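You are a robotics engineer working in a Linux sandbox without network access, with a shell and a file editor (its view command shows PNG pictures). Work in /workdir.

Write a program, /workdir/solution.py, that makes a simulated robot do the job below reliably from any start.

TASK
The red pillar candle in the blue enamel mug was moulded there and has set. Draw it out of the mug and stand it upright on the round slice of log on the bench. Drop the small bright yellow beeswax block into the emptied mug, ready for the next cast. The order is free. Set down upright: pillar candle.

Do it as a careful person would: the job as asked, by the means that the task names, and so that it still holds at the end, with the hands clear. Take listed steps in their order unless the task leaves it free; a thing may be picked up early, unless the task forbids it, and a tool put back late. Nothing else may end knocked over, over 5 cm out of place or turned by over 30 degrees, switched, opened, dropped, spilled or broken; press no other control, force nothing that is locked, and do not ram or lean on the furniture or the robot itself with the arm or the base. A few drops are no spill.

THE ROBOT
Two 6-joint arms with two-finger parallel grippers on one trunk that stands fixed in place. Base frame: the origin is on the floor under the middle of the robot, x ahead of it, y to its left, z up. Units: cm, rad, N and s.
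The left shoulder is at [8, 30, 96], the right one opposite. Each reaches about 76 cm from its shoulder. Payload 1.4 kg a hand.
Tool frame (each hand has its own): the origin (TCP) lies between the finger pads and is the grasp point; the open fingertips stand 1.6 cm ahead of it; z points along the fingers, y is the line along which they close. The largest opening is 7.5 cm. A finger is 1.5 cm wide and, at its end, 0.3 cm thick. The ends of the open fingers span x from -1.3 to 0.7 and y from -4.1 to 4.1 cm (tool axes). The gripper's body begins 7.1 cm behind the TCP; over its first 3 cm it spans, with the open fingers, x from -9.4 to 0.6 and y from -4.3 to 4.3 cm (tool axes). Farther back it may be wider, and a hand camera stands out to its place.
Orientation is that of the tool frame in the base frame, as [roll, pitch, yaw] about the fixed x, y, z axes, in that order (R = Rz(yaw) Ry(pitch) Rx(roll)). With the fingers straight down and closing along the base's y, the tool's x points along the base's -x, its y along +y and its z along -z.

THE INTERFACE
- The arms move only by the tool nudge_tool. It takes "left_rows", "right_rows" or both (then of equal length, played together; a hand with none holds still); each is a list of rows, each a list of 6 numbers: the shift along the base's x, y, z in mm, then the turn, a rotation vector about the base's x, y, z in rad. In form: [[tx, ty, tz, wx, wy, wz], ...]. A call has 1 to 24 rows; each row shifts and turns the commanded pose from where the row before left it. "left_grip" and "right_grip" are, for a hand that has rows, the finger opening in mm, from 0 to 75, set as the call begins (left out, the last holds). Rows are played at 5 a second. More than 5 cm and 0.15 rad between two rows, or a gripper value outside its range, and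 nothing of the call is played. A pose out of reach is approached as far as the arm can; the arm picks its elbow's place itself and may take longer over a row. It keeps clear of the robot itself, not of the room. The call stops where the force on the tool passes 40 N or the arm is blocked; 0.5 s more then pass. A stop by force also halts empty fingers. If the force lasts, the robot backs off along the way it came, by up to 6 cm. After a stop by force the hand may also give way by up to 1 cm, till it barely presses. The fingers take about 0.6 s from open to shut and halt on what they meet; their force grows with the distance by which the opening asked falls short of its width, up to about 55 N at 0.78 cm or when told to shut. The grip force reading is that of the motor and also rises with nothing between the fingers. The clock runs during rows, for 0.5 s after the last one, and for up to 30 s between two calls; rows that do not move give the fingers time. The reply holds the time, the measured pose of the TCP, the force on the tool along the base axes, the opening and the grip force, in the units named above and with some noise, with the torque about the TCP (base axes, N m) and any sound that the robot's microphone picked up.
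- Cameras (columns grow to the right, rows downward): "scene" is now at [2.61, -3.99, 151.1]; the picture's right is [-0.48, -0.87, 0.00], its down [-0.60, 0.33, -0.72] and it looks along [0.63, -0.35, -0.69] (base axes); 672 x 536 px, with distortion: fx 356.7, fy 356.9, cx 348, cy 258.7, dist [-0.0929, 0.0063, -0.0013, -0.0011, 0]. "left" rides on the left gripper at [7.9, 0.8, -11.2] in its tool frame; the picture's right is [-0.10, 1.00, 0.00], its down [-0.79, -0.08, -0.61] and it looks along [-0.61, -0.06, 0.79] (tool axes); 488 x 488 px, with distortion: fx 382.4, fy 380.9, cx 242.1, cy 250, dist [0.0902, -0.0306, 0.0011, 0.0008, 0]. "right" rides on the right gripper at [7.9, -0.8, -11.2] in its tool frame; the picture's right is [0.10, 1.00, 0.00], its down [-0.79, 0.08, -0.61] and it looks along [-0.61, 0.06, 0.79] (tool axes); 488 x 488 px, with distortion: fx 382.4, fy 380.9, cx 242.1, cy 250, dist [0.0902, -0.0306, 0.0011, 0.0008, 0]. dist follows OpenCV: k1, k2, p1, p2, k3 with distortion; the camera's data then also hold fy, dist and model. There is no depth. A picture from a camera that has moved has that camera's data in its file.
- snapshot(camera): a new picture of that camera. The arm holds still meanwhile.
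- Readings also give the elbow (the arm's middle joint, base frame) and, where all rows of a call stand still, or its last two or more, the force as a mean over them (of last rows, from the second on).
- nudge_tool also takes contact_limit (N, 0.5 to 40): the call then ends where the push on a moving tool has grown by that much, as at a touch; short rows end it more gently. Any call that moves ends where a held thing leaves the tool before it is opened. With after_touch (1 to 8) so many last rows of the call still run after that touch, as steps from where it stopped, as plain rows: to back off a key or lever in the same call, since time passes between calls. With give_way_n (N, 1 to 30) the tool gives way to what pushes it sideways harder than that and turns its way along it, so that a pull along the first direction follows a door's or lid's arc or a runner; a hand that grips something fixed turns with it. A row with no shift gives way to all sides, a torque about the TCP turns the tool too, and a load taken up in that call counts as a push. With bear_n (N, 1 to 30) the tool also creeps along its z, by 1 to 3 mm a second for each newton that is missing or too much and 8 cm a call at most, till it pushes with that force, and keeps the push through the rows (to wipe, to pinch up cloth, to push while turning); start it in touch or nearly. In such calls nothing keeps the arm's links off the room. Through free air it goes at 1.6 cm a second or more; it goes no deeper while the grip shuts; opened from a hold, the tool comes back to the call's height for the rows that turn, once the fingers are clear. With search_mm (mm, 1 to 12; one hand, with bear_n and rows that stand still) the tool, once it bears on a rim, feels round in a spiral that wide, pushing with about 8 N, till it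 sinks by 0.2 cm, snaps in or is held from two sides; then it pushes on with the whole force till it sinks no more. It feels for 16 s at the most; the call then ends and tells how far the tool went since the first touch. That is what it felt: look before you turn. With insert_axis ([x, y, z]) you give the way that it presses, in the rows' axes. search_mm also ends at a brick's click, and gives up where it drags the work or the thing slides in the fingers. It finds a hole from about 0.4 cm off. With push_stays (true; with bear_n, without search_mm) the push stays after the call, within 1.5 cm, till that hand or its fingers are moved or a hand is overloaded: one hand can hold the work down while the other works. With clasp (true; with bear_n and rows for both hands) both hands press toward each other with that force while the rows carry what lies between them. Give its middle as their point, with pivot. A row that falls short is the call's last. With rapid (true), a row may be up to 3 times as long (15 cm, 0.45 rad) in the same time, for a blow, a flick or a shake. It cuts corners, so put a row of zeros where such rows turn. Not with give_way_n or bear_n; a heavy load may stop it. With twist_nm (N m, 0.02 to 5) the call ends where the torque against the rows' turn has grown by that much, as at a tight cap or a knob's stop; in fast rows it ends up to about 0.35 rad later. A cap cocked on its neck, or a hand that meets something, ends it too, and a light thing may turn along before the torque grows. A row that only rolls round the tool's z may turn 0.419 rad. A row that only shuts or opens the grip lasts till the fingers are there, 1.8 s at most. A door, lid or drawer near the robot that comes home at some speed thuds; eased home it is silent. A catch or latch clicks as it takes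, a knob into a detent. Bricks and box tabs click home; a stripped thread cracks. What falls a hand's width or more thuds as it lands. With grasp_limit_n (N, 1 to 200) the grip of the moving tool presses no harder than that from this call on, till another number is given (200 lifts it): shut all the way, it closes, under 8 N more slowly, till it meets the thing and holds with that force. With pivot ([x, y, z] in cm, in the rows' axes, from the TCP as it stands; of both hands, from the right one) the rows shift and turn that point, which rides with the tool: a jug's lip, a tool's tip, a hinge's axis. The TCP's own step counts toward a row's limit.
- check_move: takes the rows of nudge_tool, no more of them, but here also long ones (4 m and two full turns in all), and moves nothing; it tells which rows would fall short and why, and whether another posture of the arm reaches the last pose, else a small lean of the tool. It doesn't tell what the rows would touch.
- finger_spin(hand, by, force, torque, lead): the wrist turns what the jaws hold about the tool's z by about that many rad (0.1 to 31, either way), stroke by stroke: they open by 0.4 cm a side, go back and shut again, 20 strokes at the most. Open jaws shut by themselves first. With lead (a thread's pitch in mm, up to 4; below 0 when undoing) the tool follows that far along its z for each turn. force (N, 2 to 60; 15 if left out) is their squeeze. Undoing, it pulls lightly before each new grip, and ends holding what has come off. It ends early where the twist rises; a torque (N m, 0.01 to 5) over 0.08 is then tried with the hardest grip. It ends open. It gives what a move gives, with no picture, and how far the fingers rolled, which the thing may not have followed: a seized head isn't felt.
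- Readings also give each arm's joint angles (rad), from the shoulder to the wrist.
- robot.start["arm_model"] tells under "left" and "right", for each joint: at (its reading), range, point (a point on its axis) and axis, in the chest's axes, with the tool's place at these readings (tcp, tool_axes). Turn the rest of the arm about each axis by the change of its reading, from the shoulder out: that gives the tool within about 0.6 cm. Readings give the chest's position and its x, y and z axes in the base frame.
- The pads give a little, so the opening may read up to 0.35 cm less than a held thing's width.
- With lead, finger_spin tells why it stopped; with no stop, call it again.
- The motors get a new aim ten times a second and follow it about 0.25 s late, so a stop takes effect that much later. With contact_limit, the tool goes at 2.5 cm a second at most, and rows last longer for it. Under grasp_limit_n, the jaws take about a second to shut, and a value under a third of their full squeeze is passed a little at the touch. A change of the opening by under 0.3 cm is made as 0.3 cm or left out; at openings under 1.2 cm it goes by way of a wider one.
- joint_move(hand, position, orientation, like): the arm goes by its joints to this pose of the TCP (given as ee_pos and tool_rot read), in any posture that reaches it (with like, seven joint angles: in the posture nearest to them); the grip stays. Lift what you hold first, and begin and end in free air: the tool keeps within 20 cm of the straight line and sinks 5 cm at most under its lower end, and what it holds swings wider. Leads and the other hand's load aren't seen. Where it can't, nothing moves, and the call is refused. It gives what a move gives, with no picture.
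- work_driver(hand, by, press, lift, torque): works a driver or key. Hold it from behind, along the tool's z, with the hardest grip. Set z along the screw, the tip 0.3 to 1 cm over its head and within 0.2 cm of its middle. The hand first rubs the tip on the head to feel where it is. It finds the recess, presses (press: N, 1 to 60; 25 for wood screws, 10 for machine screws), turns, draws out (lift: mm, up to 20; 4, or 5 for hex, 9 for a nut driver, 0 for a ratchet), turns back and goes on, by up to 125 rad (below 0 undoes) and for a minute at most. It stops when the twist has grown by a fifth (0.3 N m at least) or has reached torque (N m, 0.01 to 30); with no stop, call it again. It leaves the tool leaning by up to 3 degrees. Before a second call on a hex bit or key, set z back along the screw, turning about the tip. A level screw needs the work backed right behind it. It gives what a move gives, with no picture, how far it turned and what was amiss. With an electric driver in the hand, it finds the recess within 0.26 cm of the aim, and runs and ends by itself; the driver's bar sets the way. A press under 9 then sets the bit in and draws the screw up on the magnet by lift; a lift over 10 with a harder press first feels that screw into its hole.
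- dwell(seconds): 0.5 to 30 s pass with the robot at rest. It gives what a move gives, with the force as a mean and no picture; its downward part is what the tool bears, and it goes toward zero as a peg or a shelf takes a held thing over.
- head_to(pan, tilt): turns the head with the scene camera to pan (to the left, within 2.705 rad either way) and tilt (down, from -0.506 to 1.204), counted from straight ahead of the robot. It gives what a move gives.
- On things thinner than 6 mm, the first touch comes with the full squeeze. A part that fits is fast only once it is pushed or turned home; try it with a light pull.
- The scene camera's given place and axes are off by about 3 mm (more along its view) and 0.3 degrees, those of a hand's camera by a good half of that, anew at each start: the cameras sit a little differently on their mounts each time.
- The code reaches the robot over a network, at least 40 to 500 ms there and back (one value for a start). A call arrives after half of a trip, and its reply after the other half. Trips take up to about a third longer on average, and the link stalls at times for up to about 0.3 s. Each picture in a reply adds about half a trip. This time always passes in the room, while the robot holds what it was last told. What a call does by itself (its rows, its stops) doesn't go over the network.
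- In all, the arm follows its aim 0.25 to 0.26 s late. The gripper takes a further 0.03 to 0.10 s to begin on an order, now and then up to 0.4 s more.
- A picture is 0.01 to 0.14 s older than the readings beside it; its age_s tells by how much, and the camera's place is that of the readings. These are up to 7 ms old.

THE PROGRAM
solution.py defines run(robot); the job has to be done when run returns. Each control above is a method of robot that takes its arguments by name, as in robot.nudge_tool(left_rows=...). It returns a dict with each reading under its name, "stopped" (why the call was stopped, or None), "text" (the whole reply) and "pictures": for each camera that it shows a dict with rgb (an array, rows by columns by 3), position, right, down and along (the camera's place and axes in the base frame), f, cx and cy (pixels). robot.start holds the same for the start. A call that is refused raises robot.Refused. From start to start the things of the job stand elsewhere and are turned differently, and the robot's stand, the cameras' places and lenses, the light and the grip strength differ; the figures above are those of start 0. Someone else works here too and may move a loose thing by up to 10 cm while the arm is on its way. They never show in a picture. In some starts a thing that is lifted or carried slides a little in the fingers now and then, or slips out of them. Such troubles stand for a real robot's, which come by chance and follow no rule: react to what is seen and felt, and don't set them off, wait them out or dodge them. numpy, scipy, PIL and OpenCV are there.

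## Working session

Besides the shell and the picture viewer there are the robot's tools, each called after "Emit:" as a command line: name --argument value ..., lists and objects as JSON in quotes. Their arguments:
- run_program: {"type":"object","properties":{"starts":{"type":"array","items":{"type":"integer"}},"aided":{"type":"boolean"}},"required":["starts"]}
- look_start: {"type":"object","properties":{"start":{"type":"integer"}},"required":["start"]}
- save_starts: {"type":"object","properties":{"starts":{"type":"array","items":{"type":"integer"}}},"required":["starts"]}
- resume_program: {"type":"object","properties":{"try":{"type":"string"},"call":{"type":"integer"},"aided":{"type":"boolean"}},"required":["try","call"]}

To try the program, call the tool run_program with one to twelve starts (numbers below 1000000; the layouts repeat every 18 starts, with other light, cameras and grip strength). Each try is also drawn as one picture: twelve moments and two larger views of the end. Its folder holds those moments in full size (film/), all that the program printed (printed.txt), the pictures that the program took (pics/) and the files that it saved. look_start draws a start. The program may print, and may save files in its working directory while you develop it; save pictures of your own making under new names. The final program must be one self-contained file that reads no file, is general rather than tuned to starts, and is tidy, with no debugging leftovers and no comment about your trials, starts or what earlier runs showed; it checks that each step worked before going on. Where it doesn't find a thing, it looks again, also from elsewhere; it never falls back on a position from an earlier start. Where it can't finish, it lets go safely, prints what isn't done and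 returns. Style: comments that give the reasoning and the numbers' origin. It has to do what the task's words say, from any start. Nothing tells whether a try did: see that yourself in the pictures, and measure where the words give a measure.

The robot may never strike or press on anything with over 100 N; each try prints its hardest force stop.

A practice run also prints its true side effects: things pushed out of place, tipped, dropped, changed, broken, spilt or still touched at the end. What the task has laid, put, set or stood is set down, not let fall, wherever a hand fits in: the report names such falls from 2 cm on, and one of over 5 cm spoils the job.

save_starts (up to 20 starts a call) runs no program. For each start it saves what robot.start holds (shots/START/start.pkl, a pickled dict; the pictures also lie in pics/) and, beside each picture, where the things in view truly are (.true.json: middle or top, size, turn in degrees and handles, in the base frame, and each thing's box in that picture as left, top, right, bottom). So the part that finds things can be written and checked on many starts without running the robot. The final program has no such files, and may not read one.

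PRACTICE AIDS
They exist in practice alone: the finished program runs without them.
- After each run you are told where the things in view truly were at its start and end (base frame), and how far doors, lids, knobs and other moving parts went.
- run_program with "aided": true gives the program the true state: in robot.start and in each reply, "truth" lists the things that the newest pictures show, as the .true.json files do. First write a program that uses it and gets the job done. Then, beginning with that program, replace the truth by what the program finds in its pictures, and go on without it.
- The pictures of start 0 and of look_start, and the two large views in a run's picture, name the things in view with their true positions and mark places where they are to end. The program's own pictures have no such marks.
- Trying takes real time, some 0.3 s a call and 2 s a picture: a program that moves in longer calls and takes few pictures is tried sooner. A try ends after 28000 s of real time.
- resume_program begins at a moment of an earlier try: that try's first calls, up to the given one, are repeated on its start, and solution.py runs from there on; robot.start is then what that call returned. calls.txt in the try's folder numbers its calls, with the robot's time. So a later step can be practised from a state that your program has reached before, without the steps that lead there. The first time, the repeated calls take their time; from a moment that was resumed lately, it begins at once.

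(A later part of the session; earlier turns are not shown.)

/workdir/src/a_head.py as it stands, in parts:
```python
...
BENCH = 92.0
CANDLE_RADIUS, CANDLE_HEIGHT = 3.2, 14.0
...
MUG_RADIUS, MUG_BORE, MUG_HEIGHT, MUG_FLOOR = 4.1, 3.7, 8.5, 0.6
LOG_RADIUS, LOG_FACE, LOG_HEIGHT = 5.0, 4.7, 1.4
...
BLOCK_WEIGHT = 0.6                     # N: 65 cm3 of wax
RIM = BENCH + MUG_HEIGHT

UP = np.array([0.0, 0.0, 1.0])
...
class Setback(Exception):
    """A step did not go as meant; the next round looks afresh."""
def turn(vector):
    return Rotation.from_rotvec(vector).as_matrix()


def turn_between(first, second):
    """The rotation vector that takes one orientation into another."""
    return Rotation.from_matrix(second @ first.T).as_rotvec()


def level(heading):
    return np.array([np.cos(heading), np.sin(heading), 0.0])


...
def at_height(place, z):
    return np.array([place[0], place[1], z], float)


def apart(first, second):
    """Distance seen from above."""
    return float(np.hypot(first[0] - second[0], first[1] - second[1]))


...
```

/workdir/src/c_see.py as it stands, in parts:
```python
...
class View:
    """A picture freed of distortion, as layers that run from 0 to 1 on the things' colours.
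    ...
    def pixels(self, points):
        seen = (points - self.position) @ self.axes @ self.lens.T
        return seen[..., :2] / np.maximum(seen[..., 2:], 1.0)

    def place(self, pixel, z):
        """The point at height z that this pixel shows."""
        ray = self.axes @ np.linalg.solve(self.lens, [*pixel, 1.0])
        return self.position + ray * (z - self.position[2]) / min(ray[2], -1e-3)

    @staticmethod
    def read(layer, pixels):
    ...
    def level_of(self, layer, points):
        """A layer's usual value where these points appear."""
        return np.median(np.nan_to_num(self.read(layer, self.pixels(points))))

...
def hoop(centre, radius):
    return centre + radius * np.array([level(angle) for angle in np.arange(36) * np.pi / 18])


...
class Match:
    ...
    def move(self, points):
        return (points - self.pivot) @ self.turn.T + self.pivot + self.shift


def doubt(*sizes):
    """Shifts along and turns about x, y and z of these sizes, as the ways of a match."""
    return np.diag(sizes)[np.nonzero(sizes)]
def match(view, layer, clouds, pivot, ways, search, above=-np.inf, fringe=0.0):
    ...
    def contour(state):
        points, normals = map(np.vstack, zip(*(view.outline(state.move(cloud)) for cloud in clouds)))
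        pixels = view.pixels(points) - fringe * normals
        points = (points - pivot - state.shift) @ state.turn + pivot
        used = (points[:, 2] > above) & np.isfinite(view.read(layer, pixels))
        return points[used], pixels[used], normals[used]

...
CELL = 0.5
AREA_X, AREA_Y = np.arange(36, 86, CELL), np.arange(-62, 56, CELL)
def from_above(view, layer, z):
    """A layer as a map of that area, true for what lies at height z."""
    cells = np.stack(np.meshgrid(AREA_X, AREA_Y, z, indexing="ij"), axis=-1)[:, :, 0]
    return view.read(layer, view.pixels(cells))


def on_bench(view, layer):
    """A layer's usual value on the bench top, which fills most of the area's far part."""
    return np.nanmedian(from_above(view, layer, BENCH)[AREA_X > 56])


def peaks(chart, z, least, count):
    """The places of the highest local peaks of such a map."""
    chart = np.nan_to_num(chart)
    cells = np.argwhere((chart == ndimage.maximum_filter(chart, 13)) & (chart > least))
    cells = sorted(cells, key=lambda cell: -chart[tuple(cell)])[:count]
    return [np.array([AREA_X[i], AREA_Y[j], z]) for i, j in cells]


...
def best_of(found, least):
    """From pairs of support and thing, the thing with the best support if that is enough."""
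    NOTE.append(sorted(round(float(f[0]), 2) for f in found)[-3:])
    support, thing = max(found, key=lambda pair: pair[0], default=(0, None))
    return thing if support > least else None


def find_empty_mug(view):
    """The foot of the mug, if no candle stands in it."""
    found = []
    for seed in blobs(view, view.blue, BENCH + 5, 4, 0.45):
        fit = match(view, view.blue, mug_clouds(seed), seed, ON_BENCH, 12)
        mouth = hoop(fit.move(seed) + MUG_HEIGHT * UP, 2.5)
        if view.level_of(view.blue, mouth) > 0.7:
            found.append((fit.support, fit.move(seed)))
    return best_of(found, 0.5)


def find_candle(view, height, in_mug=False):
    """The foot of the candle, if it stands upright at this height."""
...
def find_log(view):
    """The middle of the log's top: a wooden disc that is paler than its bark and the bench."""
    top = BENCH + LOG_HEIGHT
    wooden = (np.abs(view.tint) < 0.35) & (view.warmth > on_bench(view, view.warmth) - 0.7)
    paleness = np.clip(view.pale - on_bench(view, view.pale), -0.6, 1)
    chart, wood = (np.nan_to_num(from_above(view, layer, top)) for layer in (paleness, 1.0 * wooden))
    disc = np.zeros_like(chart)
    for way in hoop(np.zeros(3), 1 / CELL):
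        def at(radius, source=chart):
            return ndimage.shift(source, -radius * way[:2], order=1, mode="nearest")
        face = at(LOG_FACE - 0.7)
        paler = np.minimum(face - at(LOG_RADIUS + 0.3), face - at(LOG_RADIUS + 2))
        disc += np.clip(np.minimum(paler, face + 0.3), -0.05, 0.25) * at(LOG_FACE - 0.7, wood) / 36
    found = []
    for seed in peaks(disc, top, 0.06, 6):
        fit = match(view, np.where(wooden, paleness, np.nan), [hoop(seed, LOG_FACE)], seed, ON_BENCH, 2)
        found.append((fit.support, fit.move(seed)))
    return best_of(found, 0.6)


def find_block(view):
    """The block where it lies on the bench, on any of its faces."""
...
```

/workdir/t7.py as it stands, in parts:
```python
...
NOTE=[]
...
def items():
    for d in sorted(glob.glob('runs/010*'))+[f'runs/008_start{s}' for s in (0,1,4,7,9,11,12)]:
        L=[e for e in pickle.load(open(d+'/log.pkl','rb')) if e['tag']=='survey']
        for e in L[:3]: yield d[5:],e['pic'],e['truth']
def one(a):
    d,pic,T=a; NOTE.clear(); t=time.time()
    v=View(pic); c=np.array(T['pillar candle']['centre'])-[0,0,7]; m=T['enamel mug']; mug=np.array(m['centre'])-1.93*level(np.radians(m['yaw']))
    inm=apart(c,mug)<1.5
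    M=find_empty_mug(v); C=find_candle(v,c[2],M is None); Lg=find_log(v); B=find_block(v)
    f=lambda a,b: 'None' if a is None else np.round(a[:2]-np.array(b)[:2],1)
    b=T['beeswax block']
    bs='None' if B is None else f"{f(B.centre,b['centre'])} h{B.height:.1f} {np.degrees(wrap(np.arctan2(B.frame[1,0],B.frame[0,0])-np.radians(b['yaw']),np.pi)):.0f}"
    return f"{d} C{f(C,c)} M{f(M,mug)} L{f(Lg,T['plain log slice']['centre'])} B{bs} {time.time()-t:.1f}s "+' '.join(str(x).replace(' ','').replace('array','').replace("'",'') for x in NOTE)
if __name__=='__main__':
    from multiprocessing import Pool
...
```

View /workdir/pics/z.png

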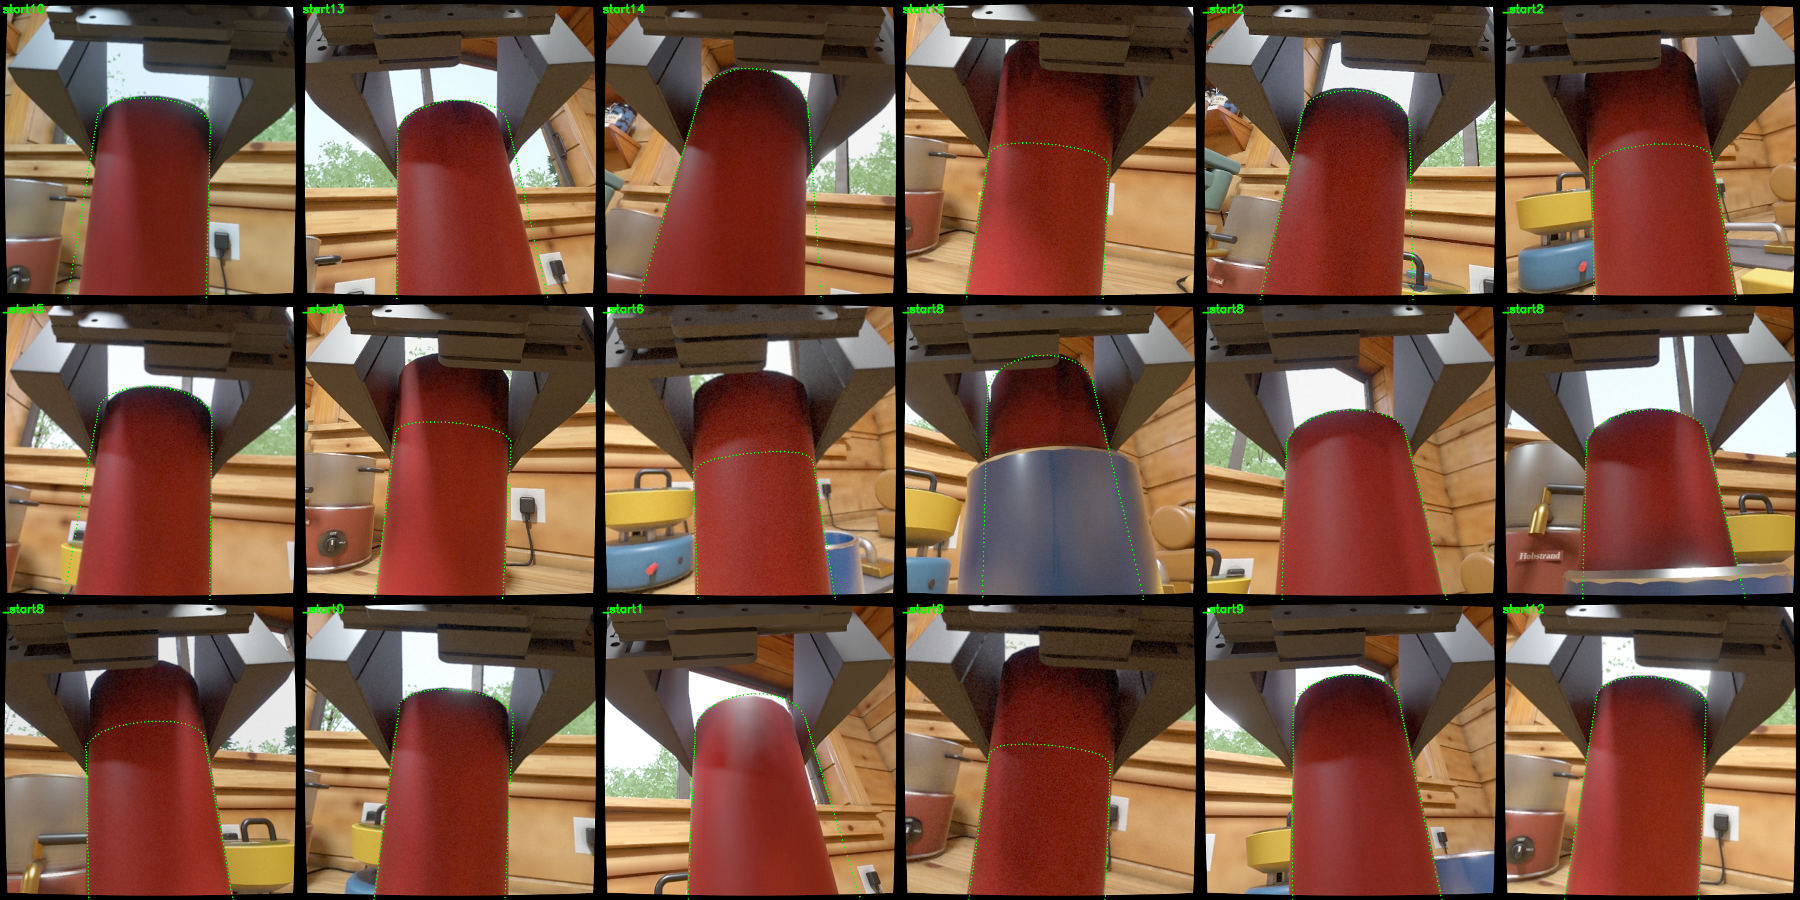

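```bash
cd /workdir && cat > t15.py <<'EOF'
from t7 import *
def bare_bench(view):
    off=[np.abs(from_above(view,l,BENCH)-on_bench(view,l))/t for l,t in ((view.tint,0.2),(view.warmth,0.3),(view.light,0.6))]
    return np.max(np.nan_to_num(off,nan=9),axis=0)<1
ims=[]
for d,pic,T in [x for x in items()][::3][:12]:
    v=View(pic)
    rgb=cv2.undistort(np.ascontiguousarray(pic['rgb'][...,::-1]),v.lens,np.array(pic['dist'])).astype(np.float32)
    top=np.dstack([np.nan_to_num(from_above(v,rgb[...,i],BENCH)) for i in range(3)]).astype(np.uint8)
    b=bare_bench(v); m=top.copy(); m[~b]=m[~b]//3+np.array([120,0,120],np.uint8)
    im=np.hstack([top[::-1,::-1],m[::-1,::-1]]); im=cv2.resize(im,None,fx=2,fy=2); cv2.putText(im,d,(4,16),0,0.5,(0,255,0),1); ims.append(im)
cv2.imwrite('pics/z.png',np.vstack([np.hstack(ims[i:i+2]) for i in range(0,12,2)]))
EOF
python t15.py
```

```text
(no output)
```

View /workdir/pics/z.png

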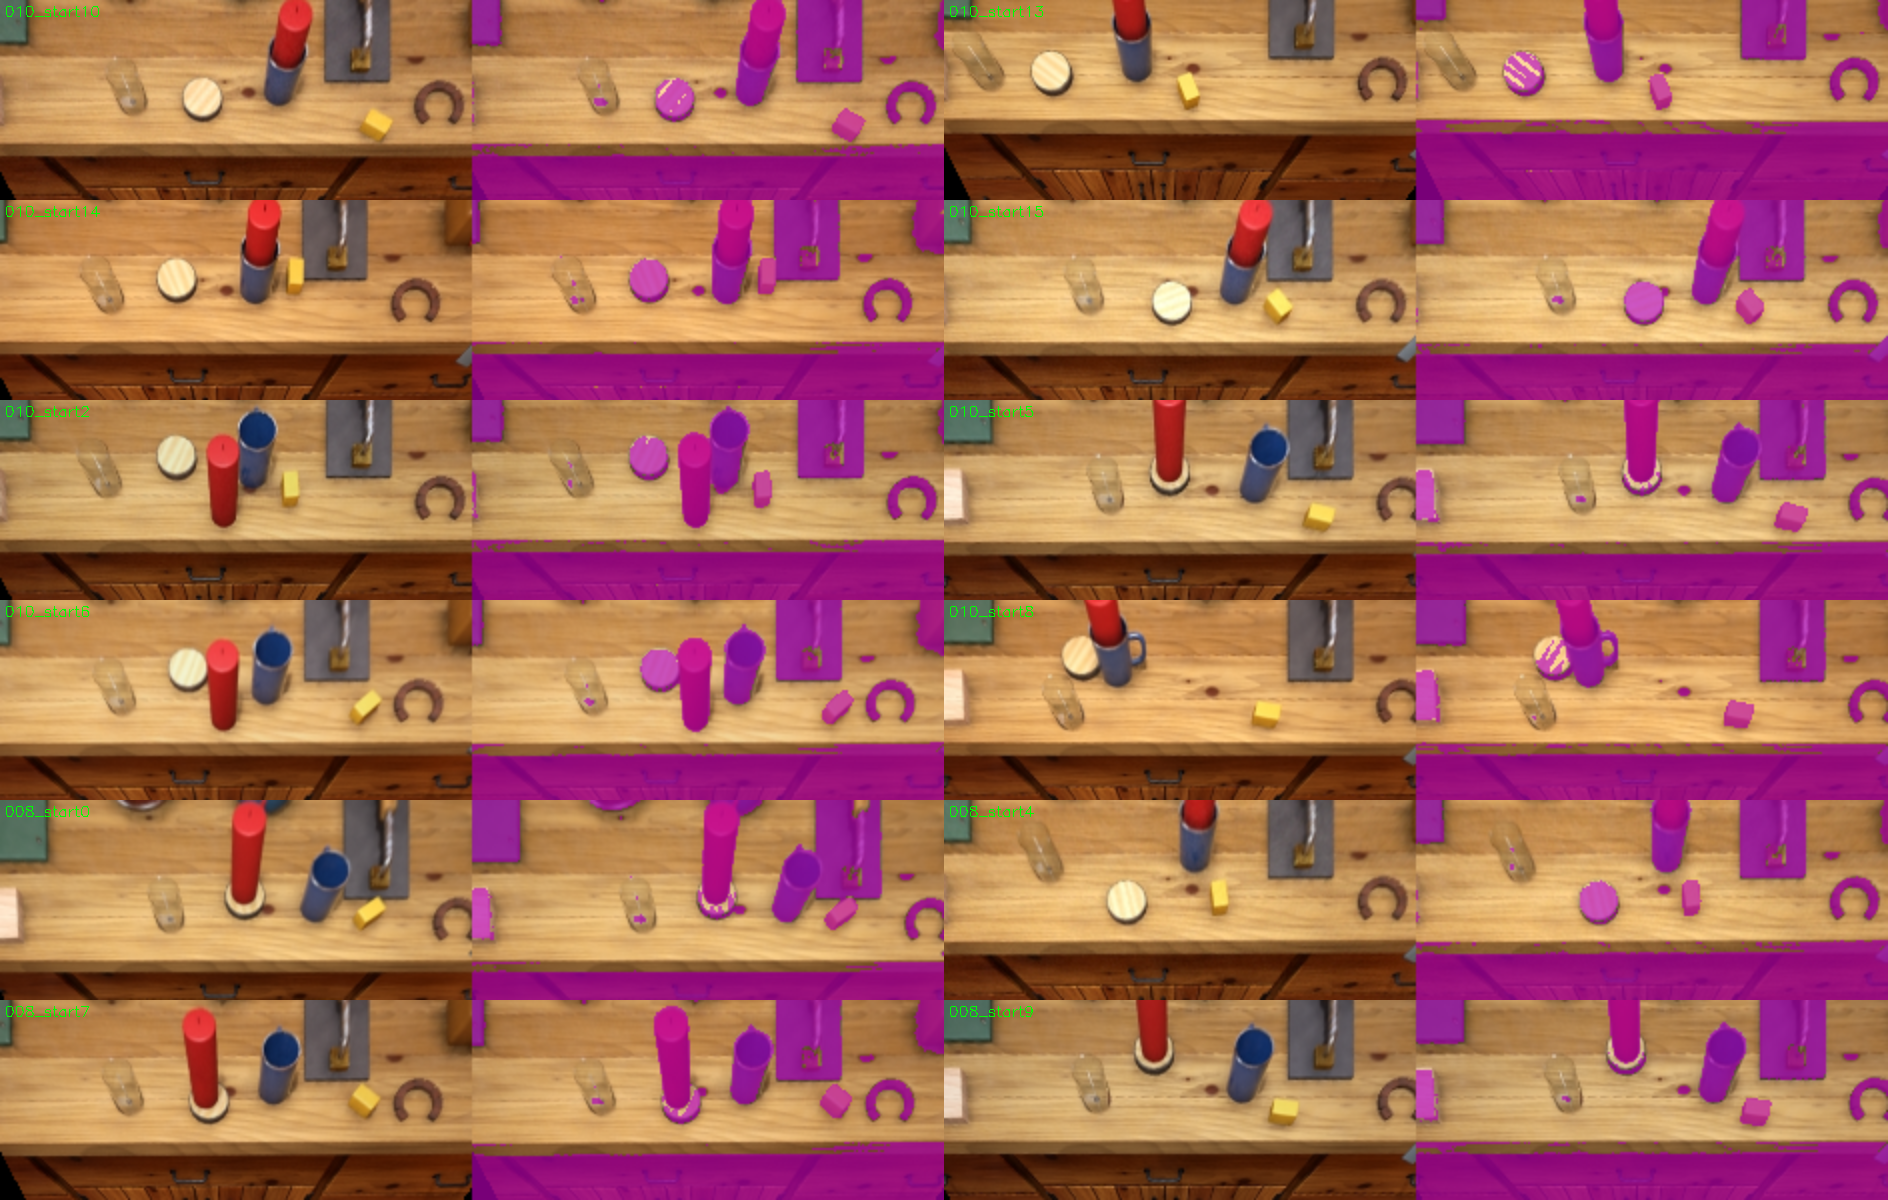

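```bash
cd /workdir && cp -r src src_old && cat > src/b_arm.py <<'EOF'


# ---------------------------------------------------------------------------- the arms

# N m per rad, from the sag under a known weight: the three wrist joints are the soft ones.
STIFFNESS = np.array([80.0, 80.0, 80.0, 10.0, 10.0, 10.0])
# rad by which friction makes each joint trail its command, from moves through free air.
FRICTION = np.array([0.003, 0.012, 0.009, 0.009, 0.002, 0.003])
WRIST = np.array([-4.4, 0.0, -19.0])   # in the tool frame


def hand_balls(width):
    """The hand as balls (x, y, z, radius) in the tool frame, with the jaws this far open."""
    half = width / 2
    balls = [(9.2, 0, -12.1, 1.8), (6, 0, -12, 1.2), (3, 0, -12, 1.2),      # camera and stalk
             (-4.4, 0, -13, 3.2), (-4.4, 0, -18, 3.2), (-4.4, 0, -23, 3.5),   # wrist
             (-1, 0, -8.3, 1.6)]                                            # body's underside
    for side in (-1, 1):
        balls += [(0.2, side * (half + 0.2), 1.2, 0.5), (0, side * (half + 0.5), -1.5, 0.7),
                  (-0.6, side * (half + 1.4), -5.5, 1.3), (-8, side * (half + 1.4), -6.5, 1.5),
                  (-1, side * 3, -8.3, 1.6)]
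    if width < 4:                       # only the block is held so narrowly
        balls.append((2.5, 0, -0.5, 3))
    return np.array(balls, float)


class Arm:
    """One arm, steered in joint space.

    The joints are springs: the candle's weight pulls the hand some 5 cm and 8 degrees below its
    command. So the command is the wanted posture, plus the sag under the load, plus the lag that
    friction causes, plus a trim learnt from the readings. The hand also truly lies off its
    readings; that bias is learnt from its camera, and all poses here include it.
    """

    def __init__(self, robot, side):
        self.robot, self.side = robot, side
        model = robot.start["arm_model"][side]
        chest = np.array(robot.start["chest position"])
        self.used = [i for i, axis in enumerate(model["axis"]) if np.any(axis)]
        self.zero = np.array(model["at"])[self.used]
        self.points = np.array(model["point"])[self.used] + chest
        self.axes = np.array(model["axis"])[self.used]
        self.axes /= np.linalg.norm(self.axes, axis=1, keepdims=True)
        self.tcp = np.array(model["tcp"]) + chest
        self.frame = Rotation.from_matrix(np.array(model["tool_axes"]).T).as_matrix()
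        self.base = self.points[0]

        # Stay 0.05 rad off the stops, and keep the elbow bent by 0.25 rad: that costs 0.4 cm of
        # reach and leaves room for the sag's correction.
        self.low, self.high = np.array(model["range"])[self.used].T + [[0.05], [-0.05]]
        upper, fore = np.diff(self.points[1:4], axis=0)
        bend = np.arccos(upper @ fore / np.linalg.norm(upper) / np.linalg.norm(fore))
        self.low[2] = self.zero[2] - bend + 0.25

        self.bias = np.zeros(3), np.eye(3)      # the true tool in the frame of the read one
        self.load = 0.0
        self.reading = robot.start
        self.restart()

    # Kinematics

    def chain(self, posture):
        """The tool's place and axes as they would be read, and every joint's point and axis."""
        turns = turn(self.axes * (posture - self.zero)[:, None])
        frame, shift, points, axes = np.eye(3), np.zeros(3), [], []
        for point, axis, step in zip(self.points, self.axes, turns):
            points.append(frame @ point + shift)
            axes.append(frame @ axis)
            frame = frame @ step
            shift = points[-1] - frame @ point
        return frame @ self.tcp + shift, frame @ self.frame, np.array(points), np.array(axes)

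    def biased(self, place, frame):
        return place + frame @ self.bias[0], frame @ self.bias[1]

    def forward(self, posture):
        return self.biased(*self.chain(posture)[:2])

    def heading_to(self, place):
        return float(np.arctan2(place[1] - self.base[1], place[0] - self.base[0]))

    def solve(self, place, frame, seed=None, lean=0.01):
        """The posture for a pose, or None if it is out of reach.

        Damped least squares in which the place comes first: at the limit of reach the tool's axes
        give way, by up to lean.
        """
        posture = np.clip(self.zero if seed is None else seed, self.low, self.high)
        for weight in (20.0, 2.0):                  # how many cm a radian counts
            for _ in range(20):
                *read, points, axes = self.chain(posture)
                now, now_frame = self.biased(*read)
                shift, swing = place - now, turn_between(now_frame, frame)
                slope = np.vstack([np.cross(axes, now - points).T, weight * axes.T])
                for _ in range(2):                  # again without the joints that are at a stop
                    step = np.linalg.solve(slope.T @ slope + 0.2 * np.eye(6),
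                                           slope.T @ np.r_[shift, weight * swing])
                    slope[:, np.where(step > 0, posture >= self.high, posture <= self.low)] = 0
                if np.abs(step).max() < 3e-4:
                    break
                step /= max(1, 2 * np.abs(step).max())
                posture = np.clip(posture + step, self.low, self.high)
            if np.linalg.norm(swing) > lean:
                return None
            if np.linalg.norm(shift) < 0.15:
                return posture
        return None

    def arc(self, start, end):
        """Postures along the joints' own way, at about 15 cm and 0.5 rad a second."""
        (first, first_frame), (last, last_frame) = self.forward(start), self.forward(end)
        count = max(np.linalg.norm(last - first) / 3, np.abs(end - start).max() / 0.12,
                    np.linalg.norm(turn_between(first_frame, last_frame)) / 0.1)
        return [start + share * (end - start) for share in eased(count)]

    def follow(self, poses, seed, lean):
        """The postures for a row of poses, or None if one is out of reach."""
        path = [seed]
        for place, frame in poses:
            path.append(self.solve(place, frame, path[-1], lean))
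            if path[-1] is None:
                return None
        return path[1:]

    # Readings

    def joints(self):
        return np.array(self.reading[self.side + "_joint angles"])[self.used]

    def pose(self):
        return self.forward(self.joints())

    def holds(self, size):
        """Whether the jaws are shut on a thing of this size; the pads give up to 0.35 cm."""
        return -0.8 < self.reading[self.side + "_width"] - size < 0.4

    def look(self):
        view = View(self.robot.snapshot(camera=self.side)["pictures"][self.side])
        read, read_frame = self.chain(self.joints())[:2]
        place, frame = self.biased(read, read_frame)
        swing = frame @ read_frame.T
        view.position, view.axes = place + swing @ (view.position - read), swing @ view.axes
        return view

    def correct(self, fit):
        """Learn the bias from a match: the thing seemed displaced because the hand is."""
        read, read_frame = self.chain(self.joints())[:2]
        place, frame = self.biased(read, read_frame)
        self.bias = (fit.undo(place) - read) @ read_frame, read_frame.T @ fit.turn.T @ frame

    # Moving

    def restart(self):
        """Take the measured pose as the commanded one, as the robot does after a stop."""
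        self.posture = self.joints()
        self.command = self.chain(self.posture)[:2]
        self.trim, self.push = np.zeros(6), np.zeros(6)

    def play(self, path, load=None, grip=None):
        """Run through postures, one a row, while the load changes evenly to a new value."""
        loads = np.linspace(self.load, self.load if load is None else load, len(path) + 1)[1:]
        rows = []
        for posture, weight in zip(path, loads):
            # Friction turns round as soon as a joint does; a trim holds only where it was learnt.
            moved = posture - self.posture
            self.push = np.clip(self.push + moved / 0.004, -1, 1)
            self.trim = self.trim * np.exp(-np.abs(moved) / 0.02)
            place, _, points, axes = self.chain(posture)
            sag = weight * np.cross(axes, place - points)[:, 2] / 100 / STIFFNESS
            place, frame = self.chain(posture + sag + FRICTION * self.push + self.trim)[:2]
            row = np.r_[10 * (place - self.command[0]), turn_between(self.command[1], frame)]
            # A row may hold 5 cm and 0.15 rad.
            parts = int(max(np.linalg.norm(row[:3]) / 48, np.linalg.norm(row[3:]) / 0.145)) + 1
            rows += [(row / parts).tolist()] * parts
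            self.posture, self.load, self.command = posture, weight, (place, frame)
        jaws = {} if grip is None else {self.side + "_grip": 10 * grip}
        for first in range(0, len(rows), 24):
            self.reading = self.robot.nudge_tool(**{self.side + "_rows": rows[first:first + 24]},
                                                 **jaws)
            if self.reading["stopped"]:
                self.restart()
                if not (self.holds(2 * CANDLE_RADIUS) and self.load):
                    self.load = 0.0
                raise Setback("the %s arm stopped: %s" % (self.side, self.reading["stopped"]))

    def glide(self, place, frame=None, step=1.5, lean=0.1, **changes):
        """Move the tool along a straight line, by about step a row."""
        first, first_frame = self.forward(self.posture)
        swing = np.zeros(3) if frame is None else turn_between(first_frame, frame)
        count = max(np.linalg.norm(place - first) / step, np.linalg.norm(swing) / 0.07)
        path = self.follow([(first + share * (place - first), turn(share * swing) @ first_frame)
                            for share in eased(count)], self.posture, lean)
        if path is None:
            raise Setback("a pose is out of the %s arm's reach" % self.side)
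        self.play(path, **changes)

    def settle(self, within=0.25, tries=4):
        """Trim the command until the readings show the wanted pose."""
        for _ in range(tries):
            (place, frame), (now, now_frame) = self.forward(self.posture), self.pose()
            if (np.linalg.norm(place - now) < within
                    and np.linalg.norm(turn_between(now_frame, frame)) < 0.08 * within):
                return
            error = self.posture - self.joints()
            back = (error * self.push <= 0) & (np.abs(error) > 0.002)
            self.push = np.where(back, np.sign(error), self.push)
            # The cap keeps a blocked hand from winding up to more than a few newtons.
            self.trim = np.clip(self.trim + np.where(back, 0.3, 0.85) * error, -0.07, 0.07)
            self.play([self.posture] * 2)

    def relax(self):
        """Command the arm to where it is, so that it presses on nothing and won't spring."""
        self.posture, self.trim, self.push = self.joints(), np.zeros(6), np.zeros(6)
        self.play([self.posture] * 2, load=0.0)

    def grip(self, width):
        """Set the jaws and wait for them: up to 0.5 s till they begin and 0.6 s on the way."""
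        self.play([self.posture] * 4, grip=width)
EOF
python - <<'EOF'
s=open('/workdir/src/a_head.py').read()
s+='''

def eased(count):
    """Fractions of a way for about so many rows, easing in and out so that nothing swings."""
    even = np.linspace(0, 1, int(count) + 3)[1:]
    return (even + (1 - np.cos(np.pi * even)) / 2) / 2
'''
s=s.replace("RIM = BENCH + MUG_HEIGHT\n","RIM, LOG_TOP = BENCH + MUG_HEIGHT, BENCH + LOG_HEIGHT\n")
open('/workdir/src/a_head.py','w').write(s)

s=open('/workdir/src/c_see.py').read()
s=s.replace('''        return (points - self.pivot) @ self.turn.T + self.pivot + self.shift
''','''        return (points - self.pivot) @ self.turn.T + self.pivot + self.shift

    def undo(self, points):
        return (points - self.pivot - self.shift) @ self.turn + self.pivot
''')
s=s.replace("        points = (points - pivot - state.shift) @ state.turn + pivot\n","        points = state.undo(points)\n")
s=s.replace("    NOTE.append(sorted(round(float(f[0]), 2) for f in found)[-3:])\n","")
s=s.replace('''    def place(self, pixel, z):
        """The point at height z that this pixel shows."""
        ray = self.axes @ np.linalg.solve(self.lens, [*pixel, 1.0])
        return self.position + ray * (z - self.position[2]) / min(ray[2], -1e-3)

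''','')
s=s.replace('''        if view.level_of(view.blue, mouth) > 0.7:''','''        if view.level_of(np.maximum(view.blue, view.yellow), mouth) > 0.7:''')
s=s.replace("    top = BENCH + LOG_HEIGHT\n    wooden","    wooden").replace("from_above(view, layer, top)","from_above(view, layer, LOG_TOP)").replace("peaks(disc, top,","peaks(disc, LOG_TOP,")
s+='''

def wax_in_mug(view, mug):
    """Whether yellow shows in the mug's mouth."""
    mouth = np.vstack([hoop(at_height(mug, RIM), radius) for radius in (1, 2, 3)])
    return np.mean(view.read(view.yellow, view.pixels(mouth)) > 0.5) > 0.04


class Scene:
    """Where the things are; each is None if the picture doesn't show it."""

    def __init__(self, view, earlier=None):
        self.view = view
        self.log, self.mug = find_log(view), find_empty_mug(view)
        self.emptied = self.mug is not None
        self.filled = self.emptied and wax_in_mug(view, self.mug)
        self.block = None if self.filled else find_block(view)

        self.candle = None if self.emptied else find_candle(view, BENCH + MUG_FLOOR, in_mug=True)
        if self.candle is not None:
            self.mug = at_height(self.candle, BENCH)
        else:
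            self.candle = find_candle(view, LOG_TOP)
            # A candle on the log, or just before it, hides most of it.
            if self.log is None and earlier is not None and self.candle is not None:
                hidden = earlier.log is not None and view.level_of(view.red, hoop(earlier.log, 2)) > 0.5
                self.log = earlier.log if hidden else None
            if self.off_centre() > LOG_RADIUS:
                self.candle = find_candle(view, BENCH)
        self.strange = self.map_strange()

    def off_centre(self):
        """How far the candle stands from the middle of the log."""
        return np.inf if self.candle is None or self.log is None else apart(self.candle, self.log)

    def missing(self):
        things = {"candle": self.candle, "mug": self.mug, "log slice": self.log,
                  "wax block": self.filled or self.block}
        return [name for name, thing in things.items() if thing is None]

    def posts(self, skip=()):
        """The things as upright cylinders (x, y, radius, top)."""
        posts = []
        if self.log is not None:
            posts.append(("log", self.log, LOG_RADIUS, LOG_TOP))
        if self.mug is not None:
            posts += [("mug", self.mug, MUG_RADIUS, RIM - 2.5), ("rim", self.mug, MUG_RADIUS, RIM)]
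        if self.candle is not None:             # with 1 cm of wick
            posts.append(("candle", self.candle, CANDLE_RADIUS, self.candle[2] + CANDLE_HEIGHT + 1))
        if self.block is not None:
            posts += [("block", self.block.centre + end * self.block.frame[:, 0], 2.3,
                       BENCH + self.block.height) for end in (-1.5, 1.5)]
        return [(*place[:2], radius, top) for name, place, radius, top in posts if name not in skip]

    def map_strange(self):
        """A map of where the picture shows neither the bench top's wood nor one of the things."""
        view = self.view
        odd = np.zeros(view.light.shape, np.float32)
        for layer, tolerance in ((view.tint, 0.2), (view.warmth, 0.3), (view.light, 0.6)):
            odd[np.abs(layer - on_bench(view, layer)) > tolerance] = 1
        for x, y, radius, top in self.posts():
            cloud = np.vstack([hoop(np.array([x, y, z]), radius + 0.8) for z in (BENCH, top)])
            cv2.fillConvexPoly(odd, cv2.convexHull(view.pixels(cloud).astype(np.int32)), 0)
        chart = np.nan_to_num(from_above(view, odd, BENCH), nan=1) > 0.5
        # The cupboard fills the map's near rows; the 2 cm after them are the top's own front face.
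        near = (chart.mean(axis=1) > 0.6) & (AREA_X < 62)
        self.edge = np.max(AREA_X[near], initial=AREA_X[0]) + 2
        chart[AREA_X < self.edge] = False
        return ndimage.binary_opening(chart, iterations=2)      # without seams and small knots

    def strange_near(self, points, distance):
        """For each point, whether something unknown lies within this distance on the bench."""
        cells = np.argwhere(self.strange) * CELL + [AREA_X[0], AREA_Y[0]]
        return np.any(np.linalg.norm(points[:, None, :2] - cells, axis=2).T < distance, axis=0)

    def free_spots(self, radius, skip=()):
        """Places with bare bench for this radius round them."""
        room = CELL * ndimage.distance_transform_edt(~self.strange)
        spots = [np.array([AREA_X[i], AREA_Y[j], BENCH]) for i, j in np.argwhere(room > radius)
                 if i % 3 == j % 3 == 0 and AREA_X[i] > self.edge + radius]
        posts = self.posts(skip)
        return [spot for spot in spots if all(apart(spot, post) > post[2] + radius for post in posts)]
'''
open('/workdir/src/c_see.py','w').write(s)
EOF
cat > t16.py <<'EOF'
from t7 import *
def one(d):
    prev=None; out=[]; ims=[]
    for e in pickle.load(open(d+'/log.pkl','rb')):
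        T=e['truth']; c=np.array(T['pillar candle']['centre'])-[0,0,7]; m=T['enamel mug']; mug=np.array(m['centre'])-1.93*level(np.radians(m['yaw'])); lg=T['plain log slice']['centre']
        f=lambda a,b: 'None' if a is None else np.round(a[:2]-np.array(b)[:2],1)
        if e['tag']=='scene':
            out.append(f"   held: L{f(find_log(View(e['pic'])),lg)}")
        if e['tag']!='survey': continue
        t=time.time(); s=Scene(View(e['pic']),prev); reused=prev is not None and s.log is prev.log; prev=s
        out.append(f"\n  C{f(s.candle,c)} z{None if s.candle is None else round(s.candle[2]-c[2],1)} M{f(s.mug,mug)} L{f(s.log,lg)}{'*' if reused else ''} B{f(s.block and s.block.centre,T['beeswax block']['centre'])} fill {int(s.filled)} edge {s.edge} {time.time()-t:.1f}s")
        ims.append(s.strange)
    return d[5:]+''.join(out).replace('[ ','[').replace('  ',' '),ims
if __name__=='__main__':
    from multiprocessing import Pool
    I=[]
    with Pool(2) as p:
        for o,ims in p.map(one,sorted(glob.glob('runs/010*'))+[f'runs/008_start{s}' for s in (0,9,12)]): print(o); I+=ims[:2]
    I=[np.pad(i[::-1,::-1]*255,2,constant_values=128).astype(np.uint8) for i in I[:20]]
    cv2.imwrite('pics/z.png',np.vstack([np.hstack(I[i:i+4]) for i in range(0,20,4)]))
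EOF
python t16.py
```

```text
010_start10
 C[-0.3 -0.1] z0.0 M[-0.2 -0.1] L[-0.2 -0.1] B[-0.1 -0.5] fill 0 edge 48.5 0.5s  held: L[-0.2 -0.1]  held: LNone
 C[0. -0.] z0.0 M[0.1 -0.2] L[-0.2 -0.1] B[-0.2 -0.5] fill 0 edge 48.5 0.5s
 C[0. -0.] z0.0 M[0.1 -0.2] L[-0.2 -0. ] BNone fill 0 edge 48.5 0.3s
010_start13
 C[0.7 -0.3] z0.0 M[0.8 -0.3] L[0.9 -0.1] B[0.9 -0.3] fill 0 edge 54.0 0.5s  held: L[0.9 -0.1]  held: L[1. -0.1]
 C[1.1 0. ] z0.0 M[1.1 -0.2] L[0.9 -0.1] B[0.9 -0.3] fill 0 edge 54.0 0.4s
 C[1.1 0. ] z0.0 M[1.2 -0.2] L[0.9 -0.1] BNone fill 0 edge 57.0 0.3s
010_start14
 C[0.1 0.4] z0.0 M[0.1 0.4] L[0.3 0.4] B[0.5 0.3] fill 0 edge 49.0 0.5s  held: L[0.3 0.3]  held: L[0.3 0.4]
 C[0.5 0.4] z0.0 M[0.6 0.4] L[0.3 0.3] B[0.5 0.3] fill 0 edge 49.0 0.5s
 C[0.5 0.4] z0.0 M[0.7 0.4] L[0.3 0.3] BNone fill 0 edge 49.0 0.3s
010_start15
 C[0.1 0.1] z0.0 M[0.1 0.1] L[0.1 0.2] B[0.4 0. ] fill 0 edge 49.0 0.5s  held: L[0.1 0.2]  held: L[0.1 0.1]
 C[0.3 0.1] z0.0 M[0.5 0.1] L[0.1 0.1] B[0.4 0. ] fill 0 edge 49.0 0.5s
010_start2
 C[1.3 -0.3] z0.0 M[1.3 -0.3] L[0.9 -0.4] B[1.1 -0.6] fill 0 edge 49.5 0.5s  held: L[0.9 -0.4]  held: L[0.9 -0.4]
 C[0.9 -0.4] z0.0 M[1.2 -0.5] L[0.9 -0.4] B[1.1 -0.6] fill 0 edge 49.5 0.5s  held: LNone  held: L[0.9 -0.5]
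 C[1.4 -0.2] z0.0 M[1.2 -0.4] L[0.9 -0.4] B[1.1 -0.6] fill 0 edge 49.5 0.5s
 C[1.4 -0.2] z0.0 M[1.2 -0.4] L[0.9 -0.4] BNone fill 0 edge 49.5 0.3s
010_start5
 C[0.4 -0.1] z0.0 M[0.4 -0.1] L[0.4 0. ] B[0.6 -0.2] fill 0 edge 49.0 0.5s  held: L[0.4 0. ]  held: L[0.4 0.1]
 C[0.7 0. ] z0.0 M[0.8 -0. ] L[0.4 0. ] B[0.6 -0.2] fill 0 edge 49.0 0.5s
 C[0.7 0. ] z0.0 M[0.9 -0. ] L[0.4 0. ] BNone fill 0 edge 49.0 0.3s
010_start6
 C[-0.3 -0. ] z0.0 M[-0.2 -0. ] L[-0. -0.2] B[0.4 -0.4] fill 0 edge 49.0 0.5s  held: L[-0. -0.2]  held: L[-0. -0.2]
 C[0.2 -0.1] z0.0 M[0.3 -0.1] L[-0. -0.2] B[0.4 -0.3] fill 0 edge 49.0 0.5s  held: LNone  held: LNone
 C[0.3 -0.1] z0.0 M[0.3 -0.1] L[-0. -0.2] B[0.4 -0.3] fill 0 edge 49.0 0.5s
010_start8
 C[-0.2 0.1] z0.0 M[-0.2 0.1] L[0.1 -0. ] B[0.2 -0. ] fill 0 edge 49.0 0.5s  held: LNone  held: LNone
 C[0.5 0. ] z0.0 M[0.8 0.3] L[0.1 -0. ] B[0.2 -0.1] fill 0 edge 51.5 0.5s  held: LNone  held: L[0. -0.]
 C[0.5 0.1] z0.0 M[0.2 -0. ] L[0.1 -0.1] B[0.2 -0. ] fill 0 edge 51.5 0.5s
 C[0.5 -0. ] z0.0 M[-0. -0.4] L[0.1 -0.1] B[0.6 -0. ] fill 0 edge 51.5 0.5s
008_start0
 C[0.6 -0.1] z0.0 M[0.7 -0.1] L[0.6 0.1] B[0.9 -0.1] fill 0 edge 44.5 0.5s  held: L[0.6 0.1]  held: L[0.6 0.1]
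 C[1.1 0. ] z0.0 M[0.9 0. ] L[0.5 0.1] B[0.9 -0.1] fill 0 edge 44.5 0.5s
 C[1.1 0. ] z0.0 M[0.9 0. ] L[0.5 0.1] BNone fill 0 edge 44.5 0.3s
008_start9
 C[0.4 0.2] z0.0 M[0.4 0.2] L[0.6 0.2] B[0.7 -0.1] fill 0 edge 49.0 0.5s  held: L[0.6 0.2]  held: LNone
 C[0.6 0.2] z0.0 M[0.8 0. ] L[0.6 0.1] B[0.7 -0.1] fill 0 edge 49.0 0.5s  held: LNone  held: LNone
 C[0.7 0.2] z0.0 M[0.8 0.1] L[0.6 0.2] B[0.7 -0.1] fill 0 edge 49.0 0.5s
 C[0.7 0.3] z0.0 M[0.8 0.1] L[0.6 0.1] BNone fill 1 edge 52.0 0.3s
008_start12
 C[-0.1 0.3] z0.0 M[-0.  0.3] L[0.3 0.2] B[0.2 0.2] fill 0 edge 49.0 0.5s  held: L[0.4 0.3]  held: L[0.3 0.3]
 C[0.4 0.3] z0.0 M[0.5 0.3] L[0.3 0.3] B[0.3 0.2] fill 0 edge 49.0 0.5s  held: L[-4.2 -17.7]  held: L[ 2.4 -25.8]
 C[0.5 0.3] z0.0 M[0.5 0.3] L[0.3 0.3] B[0.2 0.2] fill 0 edge 49.0 0.5s
 C[0.5 0.3] z0.0 M[0.5 0.3] L[0.3 0.2] BNone fill 0 edge 49.0 0.3s
```

View /workdir/pics/z.png

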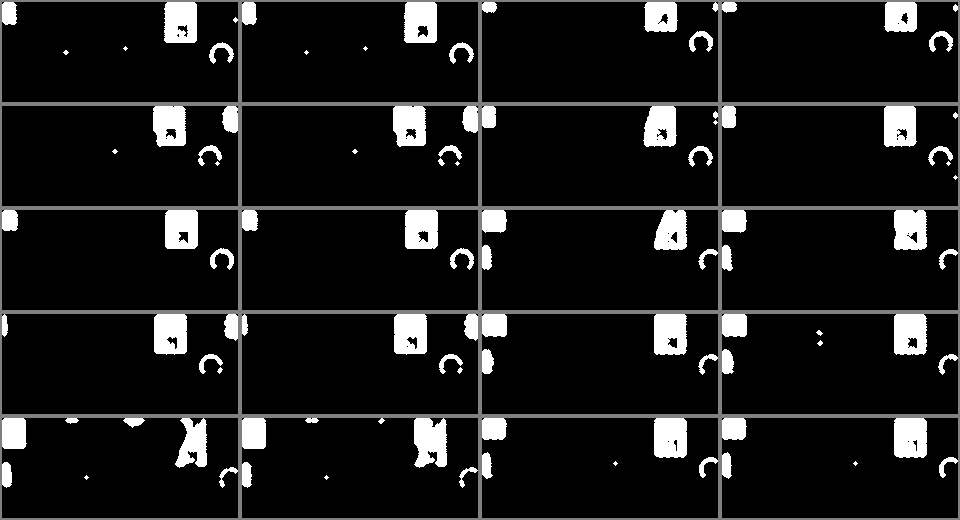

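```bash
cd /workdir && cat > t17.py <<'EOF'
from t7 import *
ims=[]
for d in sorted(glob.glob('runs/010*'))+[f'runs/008_start{s}' for s in (0,9,12)]:
    L=[e for e in pickle.load(open(d+'/log.pkl','rb')) if e['tag']=='survey']
    if L[-1]['truth']['beeswax block']['centre'][2]<94: continue
    col=[]
    for e in (L[-2],L[-1]):
        v=View(e['pic']); mug=find_empty_mug(v); x,y=v.pixels(at_height(mug,RIM)).astype(int)
        rgb=cv2.undistort(np.ascontiguousarray(e['pic']['rgb'][...,::-1]),v.lens,np.array(e['pic']['dist']))
        c=lambda I:cv2.resize(I[y-25:y+25,x-28:x+28],None,fx=4,fy=4,interpolation=cv2.INTER_NEAREST)
        col.append(c(rgb))
        mouth=np.vstack([hoop(at_height(mug,RIM),r) for r in (0.8,1.6,2.4,3)]); P=v.pixels(mouth)
        print(d[5:],e['truth']['beeswax block']['centre'][2],'warm',np.percentile(v.read(v.warmth,P),[50,80,90,97]),'tint',np.percentile(v.read(v.tint,P),[3,10,50]))
    ims.append(np.vstack(col))
cv2.imwrite('pics/z.png',np.hstack(ims))
EOF
python t17.py
```

```text
010_start10 93.5 warm [-1.35 -1.29 -1.25 -1.19] tint [0.03 0.08 0.14]
010_start10 95.6 warm [-1.02 -0.83 -0.13  0.86] tint [-0.36  0.09  0.32]
010_start13 93.5 warm [-1.36 -1.32 -1.27 -1.2 ] tint [0.11 0.11 0.14]
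010_start13 95.6 warm [-1.   -0.92 -0.31  0.81] tint [-0.29  0.12  0.31]
010_start14 93.5 warm [-1.3  -1.26 -1.24 -1.18] tint [0.1  0.11 0.14]
010_start14 95.6 warm [-0.91 -0.75  0.22  0.96] tint [-0.4   0.14  0.32]
010_start2 93.5 warm [-1.41 -1.39 -1.37 -1.33] tint [0.07 0.08 0.11]
010_start2 95.6 warm [-1.03 -0.91 -0.5   0.69] tint [-0.26  0.12  0.32]
010_start5 93.5 warm [-1.42 -1.36 -1.33 -1.28] tint [0.05 0.07 0.13]
010_start5 95.6 warm [-1.1  -0.98 -0.79  0.44] tint [-0.16  0.1   0.3 ]
008_start0 93.5 warm [-1.38 -1.2  -1.16 -1.12] tint [0.09 0.1  0.15]
008_start0 95.6 warm [-1.01 -0.93  0.05  0.86] tint [-0.33  0.11  0.34]
008_start9 93.5 warm [-1.38 -1.31 -1.29 -1.26] tint [0.08 0.09 0.17]
008_start9 95.6 warm [-1.05 -0.62  0.54  1.  ] tint [-0.51 -0.17  0.36]
008_start12 93.5 warm [-1.4  -1.35 -1.3  -1.26] tint [0.06 0.09 0.14]
008_start12 95.6 warm [-1.06 -0.94 -0.32  0.67] tint [-0.3   0.11  0.34]
```

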